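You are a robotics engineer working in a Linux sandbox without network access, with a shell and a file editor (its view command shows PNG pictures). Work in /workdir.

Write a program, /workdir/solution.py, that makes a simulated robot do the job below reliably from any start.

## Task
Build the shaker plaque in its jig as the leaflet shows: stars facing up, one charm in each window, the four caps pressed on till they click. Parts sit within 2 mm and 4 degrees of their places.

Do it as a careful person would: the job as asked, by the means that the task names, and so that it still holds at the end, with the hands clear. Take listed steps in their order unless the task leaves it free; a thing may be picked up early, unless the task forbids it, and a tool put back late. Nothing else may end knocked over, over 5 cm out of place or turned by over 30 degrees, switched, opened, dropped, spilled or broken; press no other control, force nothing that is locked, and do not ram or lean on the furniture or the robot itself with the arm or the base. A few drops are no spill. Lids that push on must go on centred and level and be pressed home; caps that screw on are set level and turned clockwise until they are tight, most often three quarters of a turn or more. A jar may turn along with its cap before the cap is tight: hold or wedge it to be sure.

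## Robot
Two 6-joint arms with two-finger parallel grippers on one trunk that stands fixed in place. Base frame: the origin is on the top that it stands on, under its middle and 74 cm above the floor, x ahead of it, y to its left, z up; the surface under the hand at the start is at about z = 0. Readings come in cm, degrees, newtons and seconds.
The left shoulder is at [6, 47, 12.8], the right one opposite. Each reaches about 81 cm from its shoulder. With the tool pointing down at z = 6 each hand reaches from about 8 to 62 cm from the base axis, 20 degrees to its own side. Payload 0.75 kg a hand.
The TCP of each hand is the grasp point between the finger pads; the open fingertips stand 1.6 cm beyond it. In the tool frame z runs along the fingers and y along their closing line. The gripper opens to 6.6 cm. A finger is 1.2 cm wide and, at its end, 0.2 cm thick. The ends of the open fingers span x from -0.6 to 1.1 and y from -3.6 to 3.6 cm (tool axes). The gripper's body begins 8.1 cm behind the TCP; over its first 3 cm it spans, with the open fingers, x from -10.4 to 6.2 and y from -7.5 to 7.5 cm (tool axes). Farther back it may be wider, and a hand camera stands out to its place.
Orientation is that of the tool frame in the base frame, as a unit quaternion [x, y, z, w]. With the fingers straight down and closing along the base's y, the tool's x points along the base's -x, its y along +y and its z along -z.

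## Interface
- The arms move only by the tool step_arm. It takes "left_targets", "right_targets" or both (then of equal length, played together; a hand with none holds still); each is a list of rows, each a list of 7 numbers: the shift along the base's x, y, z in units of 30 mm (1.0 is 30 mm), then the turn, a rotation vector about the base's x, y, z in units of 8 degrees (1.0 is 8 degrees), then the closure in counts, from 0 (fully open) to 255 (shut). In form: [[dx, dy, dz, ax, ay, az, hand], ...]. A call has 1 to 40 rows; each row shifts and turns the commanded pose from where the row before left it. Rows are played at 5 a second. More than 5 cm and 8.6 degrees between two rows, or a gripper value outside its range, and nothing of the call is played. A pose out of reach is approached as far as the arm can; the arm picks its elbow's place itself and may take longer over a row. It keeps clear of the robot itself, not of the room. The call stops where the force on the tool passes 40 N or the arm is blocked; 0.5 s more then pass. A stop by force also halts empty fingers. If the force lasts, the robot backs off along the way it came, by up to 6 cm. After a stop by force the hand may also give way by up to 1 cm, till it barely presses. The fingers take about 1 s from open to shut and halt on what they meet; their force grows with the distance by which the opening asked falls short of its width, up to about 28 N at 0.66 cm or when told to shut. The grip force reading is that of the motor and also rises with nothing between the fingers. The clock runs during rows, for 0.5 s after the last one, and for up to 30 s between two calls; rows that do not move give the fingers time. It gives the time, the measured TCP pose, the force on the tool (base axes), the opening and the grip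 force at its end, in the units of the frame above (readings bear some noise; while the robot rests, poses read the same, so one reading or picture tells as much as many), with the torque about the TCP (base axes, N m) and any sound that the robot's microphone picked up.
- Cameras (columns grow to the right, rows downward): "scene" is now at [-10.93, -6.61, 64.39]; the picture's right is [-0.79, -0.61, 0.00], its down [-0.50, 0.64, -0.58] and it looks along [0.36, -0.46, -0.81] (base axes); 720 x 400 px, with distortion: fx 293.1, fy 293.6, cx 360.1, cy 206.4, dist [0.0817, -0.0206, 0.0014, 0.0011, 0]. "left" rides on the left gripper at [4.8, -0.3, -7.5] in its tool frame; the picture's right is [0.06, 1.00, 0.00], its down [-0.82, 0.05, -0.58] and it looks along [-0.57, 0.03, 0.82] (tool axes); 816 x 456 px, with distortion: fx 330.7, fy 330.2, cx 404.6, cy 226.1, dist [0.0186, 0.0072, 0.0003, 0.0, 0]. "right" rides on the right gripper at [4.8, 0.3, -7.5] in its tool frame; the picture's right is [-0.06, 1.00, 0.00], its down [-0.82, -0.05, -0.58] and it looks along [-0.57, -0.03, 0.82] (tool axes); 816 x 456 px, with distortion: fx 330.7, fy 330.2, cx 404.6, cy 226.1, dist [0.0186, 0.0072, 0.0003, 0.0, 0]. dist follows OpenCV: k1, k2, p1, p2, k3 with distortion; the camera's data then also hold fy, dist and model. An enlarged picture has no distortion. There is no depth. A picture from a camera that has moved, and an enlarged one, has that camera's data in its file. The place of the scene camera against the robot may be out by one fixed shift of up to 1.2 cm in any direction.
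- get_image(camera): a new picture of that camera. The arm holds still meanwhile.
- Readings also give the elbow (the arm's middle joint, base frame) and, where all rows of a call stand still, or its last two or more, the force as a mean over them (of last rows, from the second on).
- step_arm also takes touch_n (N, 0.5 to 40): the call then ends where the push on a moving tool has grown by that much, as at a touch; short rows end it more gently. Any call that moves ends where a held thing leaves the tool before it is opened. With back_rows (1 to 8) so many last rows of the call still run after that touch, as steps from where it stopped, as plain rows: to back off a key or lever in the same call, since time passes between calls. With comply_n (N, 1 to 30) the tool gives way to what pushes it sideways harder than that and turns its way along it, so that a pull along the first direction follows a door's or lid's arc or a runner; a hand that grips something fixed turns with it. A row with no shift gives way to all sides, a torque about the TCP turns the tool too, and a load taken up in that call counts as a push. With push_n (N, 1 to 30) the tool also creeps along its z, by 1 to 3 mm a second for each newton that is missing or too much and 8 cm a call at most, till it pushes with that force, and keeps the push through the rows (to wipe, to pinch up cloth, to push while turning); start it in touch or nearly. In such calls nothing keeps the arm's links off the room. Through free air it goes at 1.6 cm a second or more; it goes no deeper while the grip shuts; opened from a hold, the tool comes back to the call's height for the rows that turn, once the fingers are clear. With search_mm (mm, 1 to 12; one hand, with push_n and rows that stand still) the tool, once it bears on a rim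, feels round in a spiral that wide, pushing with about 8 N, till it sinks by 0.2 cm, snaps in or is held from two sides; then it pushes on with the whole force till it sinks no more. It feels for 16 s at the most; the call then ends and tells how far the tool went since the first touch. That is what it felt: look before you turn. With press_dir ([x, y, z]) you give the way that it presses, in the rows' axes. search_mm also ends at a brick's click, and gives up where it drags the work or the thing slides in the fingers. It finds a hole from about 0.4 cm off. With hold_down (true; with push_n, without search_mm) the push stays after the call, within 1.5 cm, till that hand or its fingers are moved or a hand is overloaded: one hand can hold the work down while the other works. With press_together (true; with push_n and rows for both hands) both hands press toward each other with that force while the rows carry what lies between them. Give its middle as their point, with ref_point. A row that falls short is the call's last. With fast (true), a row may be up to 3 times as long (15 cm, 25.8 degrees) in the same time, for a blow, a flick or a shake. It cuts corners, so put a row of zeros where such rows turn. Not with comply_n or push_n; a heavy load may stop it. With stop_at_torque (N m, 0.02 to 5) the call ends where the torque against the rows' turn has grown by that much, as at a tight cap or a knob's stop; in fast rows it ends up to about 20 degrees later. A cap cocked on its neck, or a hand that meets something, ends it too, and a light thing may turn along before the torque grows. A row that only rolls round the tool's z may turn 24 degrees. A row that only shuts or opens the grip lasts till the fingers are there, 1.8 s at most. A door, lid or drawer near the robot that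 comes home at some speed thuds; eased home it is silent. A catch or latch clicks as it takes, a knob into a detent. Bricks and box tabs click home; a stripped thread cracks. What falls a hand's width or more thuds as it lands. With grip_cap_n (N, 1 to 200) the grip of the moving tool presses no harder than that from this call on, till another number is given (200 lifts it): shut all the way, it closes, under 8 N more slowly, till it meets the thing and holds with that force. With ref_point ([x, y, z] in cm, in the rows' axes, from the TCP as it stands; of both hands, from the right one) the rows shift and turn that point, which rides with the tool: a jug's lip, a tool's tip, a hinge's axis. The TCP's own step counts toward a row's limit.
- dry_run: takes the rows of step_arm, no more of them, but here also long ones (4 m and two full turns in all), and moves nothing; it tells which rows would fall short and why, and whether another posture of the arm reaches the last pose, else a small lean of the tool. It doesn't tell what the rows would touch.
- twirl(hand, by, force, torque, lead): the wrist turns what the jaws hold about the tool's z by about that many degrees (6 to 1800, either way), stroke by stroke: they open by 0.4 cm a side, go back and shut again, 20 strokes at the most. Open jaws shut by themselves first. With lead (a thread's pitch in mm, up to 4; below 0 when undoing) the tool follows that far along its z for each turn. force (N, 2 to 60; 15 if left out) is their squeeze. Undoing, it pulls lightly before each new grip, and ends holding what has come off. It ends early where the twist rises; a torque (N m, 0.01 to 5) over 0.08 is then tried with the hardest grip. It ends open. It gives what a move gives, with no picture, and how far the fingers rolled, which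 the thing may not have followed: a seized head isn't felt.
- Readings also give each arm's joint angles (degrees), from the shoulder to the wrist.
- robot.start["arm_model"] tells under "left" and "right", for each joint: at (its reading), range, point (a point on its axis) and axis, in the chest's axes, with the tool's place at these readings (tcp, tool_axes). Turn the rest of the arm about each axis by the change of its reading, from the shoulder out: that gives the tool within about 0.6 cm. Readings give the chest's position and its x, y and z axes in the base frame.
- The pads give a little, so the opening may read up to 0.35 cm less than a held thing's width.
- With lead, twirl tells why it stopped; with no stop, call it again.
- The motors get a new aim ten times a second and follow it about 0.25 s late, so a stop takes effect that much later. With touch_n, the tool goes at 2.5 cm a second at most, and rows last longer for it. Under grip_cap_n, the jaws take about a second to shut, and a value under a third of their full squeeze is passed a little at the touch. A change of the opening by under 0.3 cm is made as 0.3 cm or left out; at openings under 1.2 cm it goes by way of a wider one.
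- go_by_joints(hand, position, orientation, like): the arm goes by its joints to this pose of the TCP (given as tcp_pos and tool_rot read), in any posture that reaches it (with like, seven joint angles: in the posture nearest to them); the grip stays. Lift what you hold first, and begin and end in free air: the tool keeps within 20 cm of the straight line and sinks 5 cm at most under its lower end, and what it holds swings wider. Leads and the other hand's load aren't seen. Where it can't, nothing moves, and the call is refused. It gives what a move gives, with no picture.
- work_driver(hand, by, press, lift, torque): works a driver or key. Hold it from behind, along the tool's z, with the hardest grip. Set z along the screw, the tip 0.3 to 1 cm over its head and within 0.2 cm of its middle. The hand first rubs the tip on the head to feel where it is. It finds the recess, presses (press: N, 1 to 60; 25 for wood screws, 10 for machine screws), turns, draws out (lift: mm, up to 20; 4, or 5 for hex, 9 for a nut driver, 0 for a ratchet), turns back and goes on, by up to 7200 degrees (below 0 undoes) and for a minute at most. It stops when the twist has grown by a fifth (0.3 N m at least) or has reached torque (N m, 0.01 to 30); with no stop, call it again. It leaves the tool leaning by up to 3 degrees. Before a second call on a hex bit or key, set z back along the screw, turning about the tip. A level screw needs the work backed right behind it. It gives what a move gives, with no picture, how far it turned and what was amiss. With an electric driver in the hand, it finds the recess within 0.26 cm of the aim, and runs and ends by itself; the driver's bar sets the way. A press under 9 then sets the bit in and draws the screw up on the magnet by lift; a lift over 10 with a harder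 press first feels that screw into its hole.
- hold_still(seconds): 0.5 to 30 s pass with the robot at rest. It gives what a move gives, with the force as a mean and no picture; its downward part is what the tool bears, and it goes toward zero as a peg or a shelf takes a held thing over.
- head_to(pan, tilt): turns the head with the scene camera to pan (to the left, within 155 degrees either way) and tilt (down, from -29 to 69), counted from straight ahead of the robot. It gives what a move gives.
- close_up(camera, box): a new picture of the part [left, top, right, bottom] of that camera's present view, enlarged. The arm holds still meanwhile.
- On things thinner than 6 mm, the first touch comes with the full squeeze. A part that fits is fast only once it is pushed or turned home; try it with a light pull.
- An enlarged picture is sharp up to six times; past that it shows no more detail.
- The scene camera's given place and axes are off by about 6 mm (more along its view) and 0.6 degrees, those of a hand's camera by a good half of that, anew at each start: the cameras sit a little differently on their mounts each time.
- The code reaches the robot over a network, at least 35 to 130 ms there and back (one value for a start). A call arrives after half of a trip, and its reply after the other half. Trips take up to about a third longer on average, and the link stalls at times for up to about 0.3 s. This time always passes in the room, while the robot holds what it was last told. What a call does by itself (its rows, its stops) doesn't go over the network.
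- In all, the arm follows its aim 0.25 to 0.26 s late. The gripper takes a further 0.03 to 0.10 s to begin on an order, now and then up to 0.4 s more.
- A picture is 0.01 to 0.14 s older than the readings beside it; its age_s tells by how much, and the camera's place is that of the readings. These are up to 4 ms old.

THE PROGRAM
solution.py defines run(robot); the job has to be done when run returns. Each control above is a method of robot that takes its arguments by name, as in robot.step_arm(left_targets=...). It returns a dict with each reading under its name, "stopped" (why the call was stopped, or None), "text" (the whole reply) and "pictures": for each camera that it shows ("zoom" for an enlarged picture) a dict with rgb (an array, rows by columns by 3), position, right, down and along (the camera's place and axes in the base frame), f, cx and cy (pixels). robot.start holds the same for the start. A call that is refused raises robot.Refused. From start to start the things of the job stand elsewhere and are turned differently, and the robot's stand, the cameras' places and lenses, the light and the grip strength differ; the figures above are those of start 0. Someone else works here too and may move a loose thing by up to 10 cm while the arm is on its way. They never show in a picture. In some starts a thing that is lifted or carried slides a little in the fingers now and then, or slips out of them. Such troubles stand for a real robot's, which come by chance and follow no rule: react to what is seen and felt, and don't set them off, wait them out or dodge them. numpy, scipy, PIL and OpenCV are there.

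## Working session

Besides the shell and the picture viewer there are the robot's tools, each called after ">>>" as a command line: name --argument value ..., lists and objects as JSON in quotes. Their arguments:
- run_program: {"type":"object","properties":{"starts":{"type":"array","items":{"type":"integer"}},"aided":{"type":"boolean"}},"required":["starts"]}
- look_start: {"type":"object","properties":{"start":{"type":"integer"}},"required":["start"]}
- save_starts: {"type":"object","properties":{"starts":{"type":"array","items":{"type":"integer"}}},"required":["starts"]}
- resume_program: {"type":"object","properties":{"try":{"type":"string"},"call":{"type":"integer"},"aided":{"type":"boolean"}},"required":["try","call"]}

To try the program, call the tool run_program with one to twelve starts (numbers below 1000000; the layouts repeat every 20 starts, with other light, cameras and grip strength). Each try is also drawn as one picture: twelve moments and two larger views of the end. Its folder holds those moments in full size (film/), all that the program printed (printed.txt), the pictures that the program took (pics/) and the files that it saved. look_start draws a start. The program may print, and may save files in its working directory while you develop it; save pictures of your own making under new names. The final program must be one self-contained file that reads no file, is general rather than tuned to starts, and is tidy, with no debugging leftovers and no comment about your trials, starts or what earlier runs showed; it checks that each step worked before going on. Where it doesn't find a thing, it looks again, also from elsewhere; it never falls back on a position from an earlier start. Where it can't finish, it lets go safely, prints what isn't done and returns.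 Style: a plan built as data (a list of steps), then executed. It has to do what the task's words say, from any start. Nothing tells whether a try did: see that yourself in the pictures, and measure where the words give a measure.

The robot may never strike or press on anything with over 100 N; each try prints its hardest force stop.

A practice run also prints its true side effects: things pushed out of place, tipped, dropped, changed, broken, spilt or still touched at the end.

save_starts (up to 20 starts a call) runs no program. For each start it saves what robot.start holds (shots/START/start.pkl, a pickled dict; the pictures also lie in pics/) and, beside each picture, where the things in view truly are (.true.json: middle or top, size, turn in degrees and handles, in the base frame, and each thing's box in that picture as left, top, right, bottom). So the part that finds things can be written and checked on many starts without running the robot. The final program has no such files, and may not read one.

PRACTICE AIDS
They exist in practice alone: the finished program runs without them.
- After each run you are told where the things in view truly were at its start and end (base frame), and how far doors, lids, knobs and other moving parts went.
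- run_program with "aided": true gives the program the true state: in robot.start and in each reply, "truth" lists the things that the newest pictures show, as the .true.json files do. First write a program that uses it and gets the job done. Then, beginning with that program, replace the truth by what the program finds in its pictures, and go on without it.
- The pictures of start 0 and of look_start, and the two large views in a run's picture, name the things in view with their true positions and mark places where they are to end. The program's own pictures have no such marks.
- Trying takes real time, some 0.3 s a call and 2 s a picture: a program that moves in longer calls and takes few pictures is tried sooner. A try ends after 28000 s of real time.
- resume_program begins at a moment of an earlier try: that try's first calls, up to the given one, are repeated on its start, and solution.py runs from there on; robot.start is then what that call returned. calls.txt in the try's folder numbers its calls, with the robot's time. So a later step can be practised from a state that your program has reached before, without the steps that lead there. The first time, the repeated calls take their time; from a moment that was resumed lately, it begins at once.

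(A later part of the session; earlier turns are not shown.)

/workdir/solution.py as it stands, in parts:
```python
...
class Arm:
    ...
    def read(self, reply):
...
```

>>> run_program --starts '[316,317,303,311,1084,1087,1090,1093]' --aided true

```text
start 316: the program ran to its end; ended at 1177 s after 689 calls; force stops 0; side effects: none; picture: runs/042_start316/film.png
truly, at the start (base frame, cm): starry backing board middle [38.9, -23.2, 1.6], turned -90.0 degrees; thick spacer frame middle [20.9, -43.8, 1.9], turned -90.0 degrees; clear pane middle [29.6, -44.1, 1.6], turned -93.0 degrees; teal front frame middle [38.9, -43.8, 1.6], turned -90.0 degrees; yellow star charm middle [6.6, -17.7, 0.5], turned 141.0 degrees; red heart charm middle [20.5, -13.1, 0.5], turned -84.0 degrees; pink disc charm middle [34.8, -0.6, 0.5], turned -67.0 degrees; brass press cap middle [35.6, -12.0, 0.7], turned -136.0 degrees; brass press cap middle [32.8, -32.1, 0.7], turned 71.0 degrees; brass press cap middle [6.7, -12.6, 0.7], turned 145.0 degrees; brass press cap middle [17.4, -18.5, 0.7], turned 66.0 degrees; keeper bar middle [38.9, 49.7, 0.5], turned -90.0 degrees; plaque back middle [27.9, -23.2, 2.8], turned -90.0 degrees; washi stand leaflet middle [58.3, 29.8, 13.3], turned -90.0 degrees; iron stand base middle [28.9, 29.7, 5.1], turned -90.0 degrees; wooden spindle middle [39.9, 20.8, 3.7], turned 90.0 degrees
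truly, at the end (base frame, cm): starry backing board middle [27.8, -23.3, 2.2], turned -90.0 degrees; thick spacer frame middle [27.8, -23.3, 2.8], turned -90.0 degrees; clear pane middle [27.9, -23.3, 3.5], turned -90.0 degrees; teal front frame middle [27.9, -23.2, 3.8], turned -90.0 degrees; yellow star charm middle [27.8, -19.3, 2.8], turned 162.0 degrees; red heart charm middle [27.8, -23.4, 2.8], turned -90.0 degrees; pink disc charm middle [27.7, -27.4, 2.8], turned -134.0 degrees; brass press cap middle [29.4, -30.2, 4.7], turned -180.0 degrees; brass press cap middle [29.4, -16.4, 4.7], turned 163.0 degrees; brass press cap middle [26.2, -16.4, 4.7], turned 57.0 degrees; brass press cap middle [26.2, -30.2, 4.7], turned 76.0 degrees; keeper bar middle [38.9, 49.7, 0.5], turned -90.0 degrees; orange dotty washi roll middle [29.9, 44.3, 0.8], turned 127.0 degrees; teal dotty washi roll middle [29.9, 52.2, 0.8], turned -122.0 degrees; washi stand leaflet middle [58.3, 29.8, 13.3], turned -90.0 degrees; green dotty washi roll middle [21.9, 44.3, 0.8], turned -159.0 degrees
relocated
Setback: the arm stopped: stopped in row 5 (right hand): the held thing left the tool; the commanded pose is now the measured one
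Setback: the fingers did not take hold of the heart charm
The plaque is built.

start 317: the program ran to its end; ended at 1054 s after 644 calls; force stops 0; side effects: none; picture: runs/042_start317/film.png
truly, at the start (base frame, cm): starry backing board middle [43.9, -23.2, 1.6], turned -90.0 degrees; thick spacer frame middle [25.9, -43.7, 1.9], turned -90.0 degrees; clear pane middle [34.9, -43.9, 1.6], turned -86.0 degrees; teal front frame middle [44.6, -43.3, 1.6], turned -87.0 degrees; yellow star charm middle [21.5, -25.6, 0.5], turned -143.0 degrees; red heart charm middle [19.2, -12.2, 0.5], turned -84.0 degrees; pink disc charm middle [40.3, -2.0, 0.5], turned 117.0 degrees; brass press cap middle [30.2, -7.3, 0.7], turned -172.0 degrees; brass press cap middle [54.9, 1.8, 0.7], turned -34.0 degrees; brass press cap middle [20.7, -17.9, 0.7], turned -173.0 degrees; orange dotty washi roll middle [34.9, 44.3, 0.8], turned 127.0 degrees; keeper bar middle [43.9, 49.8, 0.5], turned -90.0 degrees; teal dotty washi roll middle [34.9, 52.3, 0.8], turned -122.0 degrees; green dotty washi roll middle [26.9, 44.3, 0.8], turned -159.0 degrees; plaque back middle [32.9, -23.2, 2.8], turned -90.0 degrees; iron stand base middle [33.9, 29.8, 5.1], turned -90.0 degrees
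truly, at the end (base frame, cm): starry backing board middle [32.8, -23.3, 2.2], turned -90.0 degrees; thick spacer frame middle [32.9, -23.2, 2.8], turned -90.0 degrees; clear pane middle [32.9, -23.3, 3.5], turned -90.0 degrees; teal front frame middle [32.9, -23.3, 3.8], turned -90.0 degrees; yellow star charm middle [33.1, -19.2, 2.8], turned -162.0 degrees; red heart charm middle [33.0, -23.3, 2.8], turned -90.0 degrees; pink disc charm middle [32.9, -27.3, 2.8], turned 116.0 degrees; brass press cap middle [34.5, -30.2, 4.7], turned 128.0 degrees; brass press cap middle [31.3, -30.2, 4.7], turned -82.0 degrees; brass press cap middle [34.4, -16.4, 4.7], turned 47.0 degrees; brass press cap middle [31.2, -16.4, 4.7], turned 132.0 degrees; orange dotty washi roll middle [34.9, 44.3, 0.8], turned 127.0 degrees; keeper bar middle [43.9, 49.8, 0.5], turned -90.0 degrees; teal dotty washi roll middle [34.9, 52.3, 0.8], turned -122.0 degrees; green dotty washi roll middle [26.9, 44.3, 0.8], turned -159.0 degrees; iron stand base middle [33.9, 29.8, 5.1], turned -90.0 degrees
relocated
Setback: the arm stopped: stopped in row 3 (right hand): the held thing left the tool; the commanded pose is now the measured one
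The plaque is built.

start 303: the program ran to its end; ended at 1017 s after 642 calls; force stops 0; side effects: none; picture: runs/042_start303/film.png
truly, at the start (base frame, cm): starry backing board middle [38.5, -23.7, 1.6], turned -90.0 degrees; thick spacer frame middle [20.9, -43.8, 1.9], turned -90.0 degrees; clear pane middle [29.9, -43.5, 1.6], turned -91.0 degrees; teal front frame middle [38.1, -43.8, 1.6], turned -92.0 degrees; yellow star charm middle [29.6, 1.3, 0.5], turned 115.0 degrees; red heart charm middle [24.1, 1.8, 0.5], turned -116.0 degrees; pink disc charm middle [12.3, -20.9, 0.5], turned -107.0 degrees; brass press cap middle [19.3, -31.2, 0.7], turned -27.0 degrees; brass press cap middle [29.0, -7.9, 0.7], turned -161.0 degrees; brass press cap middle [34.1, -8.4, 0.7], turned 138.0 degrees; brass press cap middle [20.4, -20.0, 0.7], turned 81.0 degrees; yellow dotty washi roll middle [29.9, 7.2, 0.8], turned 164.0 degrees; shaker plaque leaflet middle [53.6, -39.4, 13.3], turned -89.0 degrees; red dotty washi roll middle [21.9, 7.2, 0.8], turned 90.0 degrees; thumb nut middle [38.9, 10.8, 0.7], turned 90.0 degrees; blue dotty washi roll middle [29.9, 15.2, 0.8], turned -85.0 degrees
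truly, at the end (base frame, cm): starry backing board middle [27.9, -23.3, 2.2], turned -90.0 degrees; thick spacer frame middle [27.9, -23.3, 2.8], turned -90.0 degrees; clear pane middle [27.9, -23.3, 3.5], turned -90.0 degrees; teal front frame middle [27.9, -23.3, 3.8], turned -90.0 degrees; yellow star charm middle [27.8, -19.4, 2.8], turned 126.0 degrees; red heart charm middle [27.8, -23.4, 2.8], turned -91.0 degrees; pink disc charm middle [27.8, -27.4, 2.8], turned 148.0 degrees; brass press cap middle [26.3, -16.4, 4.7], turned -74.0 degrees; brass press cap middle [29.5, -16.4, 4.7], turned -135.0 degrees; brass press cap middle [26.3, -30.2, 4.7], turned 124.0 degrees; brass press cap middle [29.5, -30.2, 4.7], turned 18.0 degrees; shaker plaque leaflet middle [53.6, -39.4, 13.3], turned -89.0 degrees; plaque back middle [27.9, -23.3, 2.8], turned -90.0 degrees; washi stand leaflet middle [58.3, 29.8, 13.3], turned -90.0 degrees
Setback: the cap is not where it should be
Setback: the arm stopped: stopped in row 14 (right hand): the held thing left the tool; the commanded pose is now the measured one
relocated
The plaque is built.

start 311: the program ran to its end; ended at 966 s after 601 calls; force stops 0; side effects: none; picture: runs/042_start311/film.png
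truly, at the start (base frame, cm): starry backing board middle [38.7, -23.6, 1.6], turned -98.0 degrees; thick spacer frame middle [20.9, -43.7, 1.9], turned -90.0 degrees; clear pane middle [29.5, -43.3, 1.6], turned -85.0 degrees; teal front frame middle [39.6, -44.6, 1.6], turned -89.0 degrees; yellow star charm middle [28.6, 1.2, 0.5], turned 176.0 degrees; red heart charm middle [18.2, -5.7, 0.5], turned -74.0 degrees; pink disc charm middle [7.3, -31.4, 0.5], turned 94.0 degrees; brass press cap middle [45.3, -21.9, 0.7], turned -153.0 degrees; brass press cap middle [14.1, -4.4, 0.7], turned -72.0 degrees; brass press cap middle [43.5, -9.3, 0.7], turned 120.0 degrees; brass press cap middle [20.1, -16.8, 0.7], turned -57.0 degrees; keeper bar middle [38.9, 49.8, 0.5], turned -90.0 degrees; washi stand leaflet middle [58.3, 29.8, 13.3], turned -90.0 degrees; iron stand base middle [28.9, 29.8, 5.1], turned -90.0 degrees; wooden spindle middle [39.9, 20.8, 3.7], turned 90.0 degrees; brass tube middle [19.9, 22.3, 3.2], turned -90.0 degrees
truly, at the end (base frame, cm): starry backing board middle [27.8, -23.3, 2.2], turned -90.0 degrees; thick spacer frame middle [27.8, -23.3, 2.8], turned -90.0 degrees; clear pane middle [27.9, -23.3, 3.5], turned -90.0 degrees; teal front frame middle [27.8, -23.2, 3.8], turned -90.0 degrees; yellow star charm middle [27.9, -19.5, 2.8], turned -163.0 degrees; red heart charm middle [27.8, -23.3, 2.8], turned -90.0 degrees; pink disc charm middle [27.8, -27.3, 2.8], turned 100.0 degrees; brass press cap middle [29.4, -16.4, 4.7], turned -126.0 degrees; brass press cap middle [29.5, -30.2, 4.7], turned -75.0 degrees; brass press cap middle [26.2, -16.4, 4.7], turned 78.0 degrees; brass press cap middle [26.3, -30.2, 4.7],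 turned -101.0 degrees; keeper bar middle [38.9, 49.8, 0.5], turned -90.0 degrees; orange dotty washi roll middle [29.9, 44.3, 0.8], turned 127.0 degrees; teal dotty washi roll middle [29.9, 52.3, 0.8], turned -122.0 degrees; green dotty washi roll middle [21.9, 44.3, 0.8], turned -159.0 degrees; washi stand leaflet middle [58.3, 29.8, 13.3], turned -90.0 degrees
Setback: the cap is not where it should be
relocated
The plaque is built.

start 1084: the program ran to its end; ended at 1020 s after 669 calls; force stops 0; side effects: none; picture: runs/042_start1084/film.png
truly, at the start (base frame, cm): starry backing board middle [38.9, -23.2, 1.6], turned -90.0 degrees; thick spacer frame middle [20.9, -43.7, 1.9], turned -90.0 degrees; clear pane middle [29.0, -43.2, 1.6], turned -90.0 degrees; teal front frame middle [38.9, -43.7, 1.6], turned -90.0 degrees; yellow star charm middle [19.0, -19.3, 0.5], turned 57.0 degrees; red heart charm middle [30.0, -9.3, 0.5], turned -120.0 degrees; pink disc charm middle [41.4, -2.7, 0.5], turned 47.0 degrees; brass press cap middle [32.5, -1.8, 0.7], turned 172.0 degrees; brass press cap middle [37.4, -9.3, 0.7], turned 152.0 degrees; brass press cap middle [21.0, -13.7, 0.7], turned -74.0 degrees; brass press cap middle [14.8, -34.9, 0.7], turned -104.0 degrees; keeper bar middle [38.9, 49.8, 0.5], turned -90.0 degrees; washi stand leaflet middle [58.3, 29.8, 13.3], turned -90.0 degrees; plaque back middle [27.9, -23.2, 2.8], turned -90.0 degrees; shaker plaque leaflet middle [58.6, -31.2, 13.3], turned -90.0 degrees; iron stand base middle [28.9, 29.8, 5.1], turned -90.0 degrees
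truly, at the end (base frame, cm): starry backing board middle [27.8, -23.4, 2.2], turned -90.0 degrees; thick spacer frame middle [27.8, -23.3, 2.8], turned -90.0 degrees; clear pane middle [27.8, -23.2, 3.5], turned -90.0 degrees; teal front frame middle [27.8, -23.4, 3.8], turned -90.0 degrees; yellow star charm middle [27.7, -19.3, 2.8], turned 54.0 degrees; red heart charm middle [27.9, -23.3, 2.8], turned -90.0 degrees; pink disc charm middle [27.7, -27.3, 2.8], turned 47.0 degrees; brass press cap middle [29.5, -30.2, 4.7], turned 172.0 degrees; brass press cap middle [29.4, -16.4, 4.7], turned 151.0 degrees; brass press cap middle [26.3, -30.2, 4.7], turned -77.0 degrees; brass press cap middle [26.2, -16.4, 4.7], turned -37.0 degrees; keeper bar middle [38.9, 49.8, 0.5], turned -90.0 degrees; orange dotty washi roll middle [29.9, 44.3, 0.8], turned 127.0 degrees; teal dotty washi roll middle [29.9, 52.3, 0.8], turned -122.0 degrees; washi stand leaflet middle [58.3, 29.8, 13.3], turned -90.0 degrees; green dotty washi roll middle [21.9, 44.3, 0.8], turned -159.0 degrees
Setback: injected slip
Setback: injected slip
Setback: injected slip
Setback: injected slip
Setback: injected slip
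Setback: the cap has moved
Setback: injected slip
Setback: injected slip
Setback: injected slip
The plaque is built.

start 1087: the program ran to its end; ended at 1216 s after 718 calls; force stops 0; side effects: none; picture: runs/042_start1087/film.png
truly, at the start (base frame, cm): starry backing board middle [38.9, -23.2, 1.6], turned -90.0 degrees; thick spacer frame middle [20.9, -43.7, 1.9], turned -90.0 degrees; clear pane middle [30.3, -43.5, 1.6], turned -90.0 degrees; teal front frame middle [39.7, -44.4, 1.6], turned -87.0 degrees; yellow star charm middle [12.8, -27.4, 0.5], turned -128.0 degrees; red heart charm middle [28.7, -9.0, 0.5], turned -65.0 degrees; pink disc charm middle [13.5, -32.7, 0.5], turned 116.0 degrees; brass press cap middle [38.2, -9.3, 0.7], turned -78.0 degrees; brass press cap middle [34.7, -4.7, 0.7], turned 126.0 degrees; brass press cap middle [14.7, -11.5, 0.7], turned 155.0 degrees; brass press cap middle [39.2, -1.1, 0.7], turned -166.0 degrees; keeper bar middle [38.9, 49.8, 0.5], turned -90.0 degrees; orange dotty washi roll middle [29.9, 44.3, 0.8], turned 127.0 degrees; teal dotty washi roll middle [29.9, 52.3, 0.8], turned -122.0 degrees; green dotty washi roll middle [21.9, 44.3, 0.8], turned -159.0 degrees; washi stand leaflet middle [58.3, 29.8, 13.3], turned -90.0 degrees
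truly, at the end (base frame, cm): starry backing board middle [27.9, -23.2, 2.2], turned -90.0 degrees; thick spacer frame middle [27.9, -23.2, 2.8], turned -90.0 degrees; clear pane middle [27.9, -23.2, 3.5], turned -90.0 degrees; teal front frame middle [27.9, -23.2, 3.8], turned -90.0 degrees; yellow star charm middle [28.1, -19.3, 2.8], turned -162.0 degrees; red heart charm middle [28.0, -23.0, 2.8], turned -91.0 degrees; pink disc charm middle [28.0, -27.2, 2.8], turned 114.0 degrees; brass press cap middle [29.5, -30.1, 4.7], turned 2.0 degrees; brass press cap middle [26.2, -16.3, 4.7], turned 134.0 degrees; brass press cap middle [29.4, -16.3, 4.7], turned 155.0 degrees; brass press cap middle [26.3, -30.1, 4.7], turned -164.0 degrees; keeper bar middle [38.9, 49.8, 0.5], turned -90.0 degrees; orange dotty washi roll middle [29.9, 44.3, 0.8], turned 127.0 degrees; teal dotty washi roll middle [29.9, 52.3, 0.8], turned -122.0 degrees; green dotty washi roll middle [21.9, 44.3, 0.8], turned -159.0 degrees; washi stand leaflet middle [58.3, 29.8, 13.3], turned -90.0 degrees
Setback: injected slip
Setback: injected slip
Setback: injected slip
Setback: injected slip
Setback: the cap is not where it should be
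Setback: injected slip
Setback: injected slip
Setback: injected slip
The plaque is built.

start 1090: the program ran to its end; ended at 1079 s after 666 calls; force stops 0; side effects: none; picture: runs/042_start1090/film.png
truly, at the start (base frame, cm): starry backing board middle [38.9, -23.2, 1.6], turned -90.0 degrees; thick spacer frame middle [20.9, -43.8, 1.9], turned -90.0 degrees; clear pane middle [30.6, -43.1, 1.6], turned -85.0 degrees; teal front frame middle [37.9, -43.6, 1.6], turned -91.0 degrees; yellow star charm middle [15.7, -30.7, 0.5], turned 87.0 degrees; red heart charm middle [30.4, -8.4, 0.5], turned -114.0 degrees; pink disc charm middle [33.7, -3.0, 0.5], turned 3.0 degrees; brass press cap middle [16.7, 6.8, 0.7], turned -8.0 degrees; brass press cap middle [24.0, -4.9, 0.7], turned 110.0 degrees; brass press cap middle [17.3, -23.4, 0.7], turned -54.0 degrees; brass press cap middle [19.8, -12.8, 0.7], turned 13.0 degrees; keeper bar middle [38.9, 49.7, 0.5], turned -90.0 degrees; washi stand leaflet middle [58.3, 29.8, 13.3], turned -90.0 degrees; iron stand base middle [28.9, 29.7, 5.1], turned -90.0 degrees; plaque back middle [27.9, -23.2, 2.8], turned -90.0 degrees; wooden spindle middle [39.9, 20.8, 3.7], turned 90.0 degrees
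truly, at the end (base frame, cm): starry backing board middle [27.8, -23.2, 2.2], turned -90.0 degrees; thick spacer frame middle [27.9, -23.2, 2.8], turned -90.0 degrees; clear pane middle [27.8, -23.4, 3.5], turned -90.0 degrees; teal front frame middle [27.8, -23.4, 3.8], turned -90.0 degrees; yellow star charm middle [27.8, -19.2, 2.8], turned 54.0 degrees; red heart charm middle [27.9, -23.3, 2.8], turned -90.0 degrees; pink disc charm middle [27.9, -27.3, 2.8], turned 3.0 degrees; brass press cap middle [29.4, -30.2, 4.7], turned -10.0 degrees; brass press cap middle [26.2, -30.2, 4.7], turned 91.0 degrees; brass press cap middle [26.2, -16.4, 4.7], turned -59.0 degrees; brass press cap middle [29.4, -16.4, 4.7], turned 26.0 degrees; keeper bar middle [38.9, 49.7, 0.5], turned -90.0 degrees; orange dotty washi roll middle [29.9, 44.3, 0.8], turned 127.0 degrees; teal dotty washi roll middle [29.9, 52.2, 0.8], turned -122.0 degrees; washi stand leaflet middle [58.3, 29.8, 13.3], turned -90.0 degrees; green dotty washi roll middle [21.9, 44.3, 0.8], turned -159.0 degrees
Setback: injected slip
Setback: injected slip
Setback: injected slip
Setback: injected slip
Setback: injected slip
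Setback: the cap is not where it should be
Setback: injected slip
Setback: injected slip
The plaque is built.

start 1093: the program ran to its end; ended at 1242 s after 794 calls; force stops 0; side effects: none; picture: runs/042_start1093/film.png
truly, at the start (base frame, cm): starry backing board middle [38.6, -22.7, 1.6], turned -90.0 degrees; thick spacer frame middle [20.9, -43.7, 1.9], turned -90.0 degrees; clear pane middle [29.4, -44.4, 1.6], turned -87.0 degrees; teal front frame middle [38.9, -44.2, 1.6], turned -90.0 degrees; yellow star charm middle [24.3, 1.5, 0.5], turned -22.0 degrees; red heart charm middle [19.1, -3.0, 0.5], turned -106.0 degrees; pink disc charm middle [16.6, -15.8, 0.5], turned -89.0 degrees; brass press cap middle [37.1, -33.3, 0.7], turned 19.0 degrees; brass press cap middle [19.8, -25.5, 0.7], turned 140.0 degrees; brass press cap middle [18.1, 1.7, 0.7], turned 7.0 degrees; brass press cap middle [33.5, -4.4, 0.7], turned -43.0 degrees; keeper bar middle [38.9, 49.8, 0.5], turned -90.0 degrees; orange dotty washi roll middle [29.9, 44.3, 0.8], turned 127.0 degrees; teal dotty washi roll middle [29.9, 52.3, 0.8], turned -122.0 degrees; shaker plaque leaflet middle [53.9, -28.2, 13.3], turned -87.0 degrees; washi stand leaflet middle [58.3, 29.8, 13.3], turned -90.0 degrees
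truly, at the end (base frame, cm): starry backing board middle [27.8, -23.3, 2.2], turned -90.0 degrees; thick spacer frame middle [27.9, -23.2, 2.8], turned -90.0 degrees; clear pane middle [27.8, -23.3, 3.5], turned -90.0 degrees; teal front frame middle [27.8, -23.2, 3.8], turned -90.0 degrees; yellow star charm middle [27.9, -19.1, 2.8], turned -18.0 degrees; red heart charm middle [27.8, -23.3, 2.8], turned -90.0 degrees; pink disc charm middle [27.8, -27.4, 2.8], turned -91.0 degrees; brass press cap middle [26.3, -16.4, 4.7], turned 15.0 degrees; brass press cap middle [29.5, -16.4, 4.7], turned 145.0 degrees; brass press cap middle [29.5, -30.2, 4.7], turned 0.0 degrees; brass press cap middle [26.3, -30.2, 4.7], turned -43.0 degrees; keeper bar middle [38.9, 49.8, 0.5], turned -90.0 degrees; orange dotty washi roll middle [29.9, 44.3, 0.8], turned 127.0 degrees; teal dotty washi roll middle [29.9, 52.3, 0.8], turned -122.0 degrees; washi stand leaflet middle [58.3, 29.8, 13.3], turned -90.0 degrees; green dotty washi roll middle [21.9, 44.3, 0.8], turned -159.0 degrees
Setback: injected slip
Setback: injected slip
Setback: injected slip
Setback: injected slip
Setback: the teal front frame did not slide down the posts
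Setback: injected slip
Setback: the cap is not where it should be
Setback: injected slip
Setback: injected slip
Setback: injected slip
The plaque is built.
```

```bash
cd /workdir && ./final.sh && cp solution.py work/final_043.py && rm -rf work/src_043 && cp -r src work/src_043 && diff work/final_038.py solution.py; grep -n -E "open\(|pickle|truth|note\(|import os" solution.py; ls runs | grep -E "start2[23][0-9]$"
```

```text
1881 lines
used once: []
168c168
< def unhidden(edges, eye, low, high):
---
> def unhidden(edges, eye, low, high, into_box=np.eye(4)):
170,171c170,172
<     rays = eye - edges[:, :3] + 1e-9
<     a, b = (np.array(low) - edges[:, :3]) / rays, (np.array(high) - edges[:, :3]) / rays
---
>     points = apply(into_box, edges[:, :3])
>     rays = apply(into_box, eye) - points + 1e-9
>     a, b = (np.array(low) - points) / rays, (np.array(high) - points) / rays
489,492c490,496
<     """Whether a cap's face has the sharp, dark hole of its open end."""
<     def step(centre):
<         inner, outer = (apply(face, raised(circle(BORE_RADIUS + d, centre), 0)) for d in (-0.025, 0.025))
<         return np.median(view.light(outer) - view.light(inner))
---
>     """Whether a cap's face has the sharp-edged hole of its open end, rather than smooth reflections."""
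>     def sharpness(centre):
>         rings = [apply(face, raised(circle(BORE_RADIUS + d, centre), 0)) for d in (-0.066, -0.022, 0.022, 0.066)]
>         inside, across, outside = np.abs(np.diff([view.light(ring) for ring in rings], axis=0))
>         return np.median(across - np.maximum(inside, outside))
> 
>     return max(map(sharpness, [(0, 0), *circle(0.03, count=8)])) > 0.08
494c498,501
<     return max(map(step, [(0, 0), *circle(0.03, count=8)])) > 0.33
---
> 
> def lacks_bore(view, cap):
>     """Whether a cap at this place would turn its open end to the camera, though the view shows no hole."""
>     return unit(apply(inverse(cap), view.eye))[2] < -0.4 and not shows_bore(view, cap)
906a914,916
>         remaining = gap(target, self.goal)
>         if np.linalg.norm(remaining[:3]) > 3.5 or np.linalg.norm(remaining[3:]) > 4:
>             self.move(shift(z=1.5) @ target, speed=6)
1051c1061
<     def clash(self, points):
---
>     def clash(self, points, margin=0.1):
1053c1063
<         return max((self.ground(points, 0.1) - points[:, 2]).max(), 0)
---
>         return max((self.ground(points, margin) - points[:, 2]).max(), 0)
1070a1081,1086
>     def shape_of(self, part, place):
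>         """A part's edges near a place, without those that the jig hides if the part lies beside it."""
>         if part.is_layer or self.ground(part.middle(place)[None])[0] > 0:
>             return part.edges
>         return lambda eye: unhidden(part.edges(eye), eye, (-10, -4, 0), (10, 4, JIG_RIM), inverse(self.jig) @ place)
> 
1264a1281
> LOOSE_SPREAD = (0.4, 0.4, 0.5, 9, 9, 6)
1355,1356c1372,1374
<             fits = [fit_pose(views[-1:], part.edges, T, spread, (0.5, 0.3, 0.15, 0.08, 0.04)) for T in starts]
<             return [fit for fit in fits if plaque.may_bear(part, fit.poses[0], 0.4) and has_colour(fit.poses[0])]
---
>             fits = [fit_pose(views[-1:], plaque.shape_of(part, T), T, spread, (0.5, 0.3, 0.15, 0.08, 0.04))
>                     for T in starts]
>             return [fit for fit in fits if plaque.may_bear(part, fit.poses[0], 0.4) and looks_right(fit.poses[0])]
1358c1376
<         def has_colour(place):
---
>         def looks_right(place):
1360a1379,1380
>             if part is CAP and lacks_bore(views[-1], place):
>                 return False
1380c1400,1402
<             others = by_edges([T for T in starts if plaque.may_bear(part, T, 0.8)], (0.4, 0.4, 0.5, 9, 9, 6))
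---
>             others = by_edges([T for T in starts if plaque.may_bear(part, T, 0.8)], LOOSE_SPREAD)
>             others.sort(key=lambda fit: -fit.agreement[0])
>             others += by_edges([fit.poses[0] for fit in others[:12]], LOOSE_SPREAD)
1386c1408,1409
<         if part is CAP and not is_toppled(place) and shows_bore(views[-1], face := place @ shift(z=CAP.profile[1][1])):
---
>         face = place @ shift(z=CAP.profile[1][1])
>         if part is CAP and not is_toppled(place) and shows_bore(views[-1], face):
1411a1435,1439
>     def hovering(self, hand):
>         """A pose within reach, raised as far as it takes to keep the open fingers clear of the jig and the plaque."""
>         fingers = apply(shift(z=-0.8) @ hand, gripper_points(FULL_OPENING - 1.5, FULL_OPENING + 1.5))
>         return self.arm.lifted(shift(z=self.plaque.clash(fingers)) @ hand)
> 
1420c1448
<         arm.travel(arm.lifted(lookout), TRAVEL_HEIGHT)
---
>         arm.travel(self.hovering(lookout), TRAVEL_HEIGHT)
1513,1514c1541,1544
<             return (grip.cost + abs(wrap(arm.yaw_at(hand) - liked)) + 4 * tilt_of(hand @ FLIP) + 600 * crowding
<                     + 1000 * tried + self.risk(hand, swept[grip.width] if sighting.chart else GRIPPER_BODY))
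---
>             points = swept[grip.width] if sighting.chart else GRIPPER_BODY
>             clashes, is_tight = (self.plaque.clash(apply(hand, points), margin) > 0.3 for margin in (0.1, 0.35))
>             return clashes, (grip.cost + abs(wrap(arm.yaw_at(hand) - liked)) + 4 * tilt_of(hand @ FLIP)
>                              + 80 * is_tight + 600 * crowding + 1000 * tried + self.risk(hand, points))
1527c1557,1558
<         arm.travel(arm.lifted(hand @ shift(z=-3 if part.is_layer else -2.5)), min(arm.goal[2, 3], TRAVEL_HEIGHT + 1))
---
>         approach = self.hovering(hand @ shift(z=-3 if part.is_layer else -2.5))
>         arm.travel(approach, min(arm.goal[2, 3], TRAVEL_HEIGHT + 1))
```

```bash
cd /workdir && cmp solution.py work/final_043.py && echo same && wc -l solution.py && python -c "import ast;ast.parse(open('solution.py').read())" && grep -n "truth\|open(\|pickle" solution.py | head
```

```text
same
1881 solution.py
```

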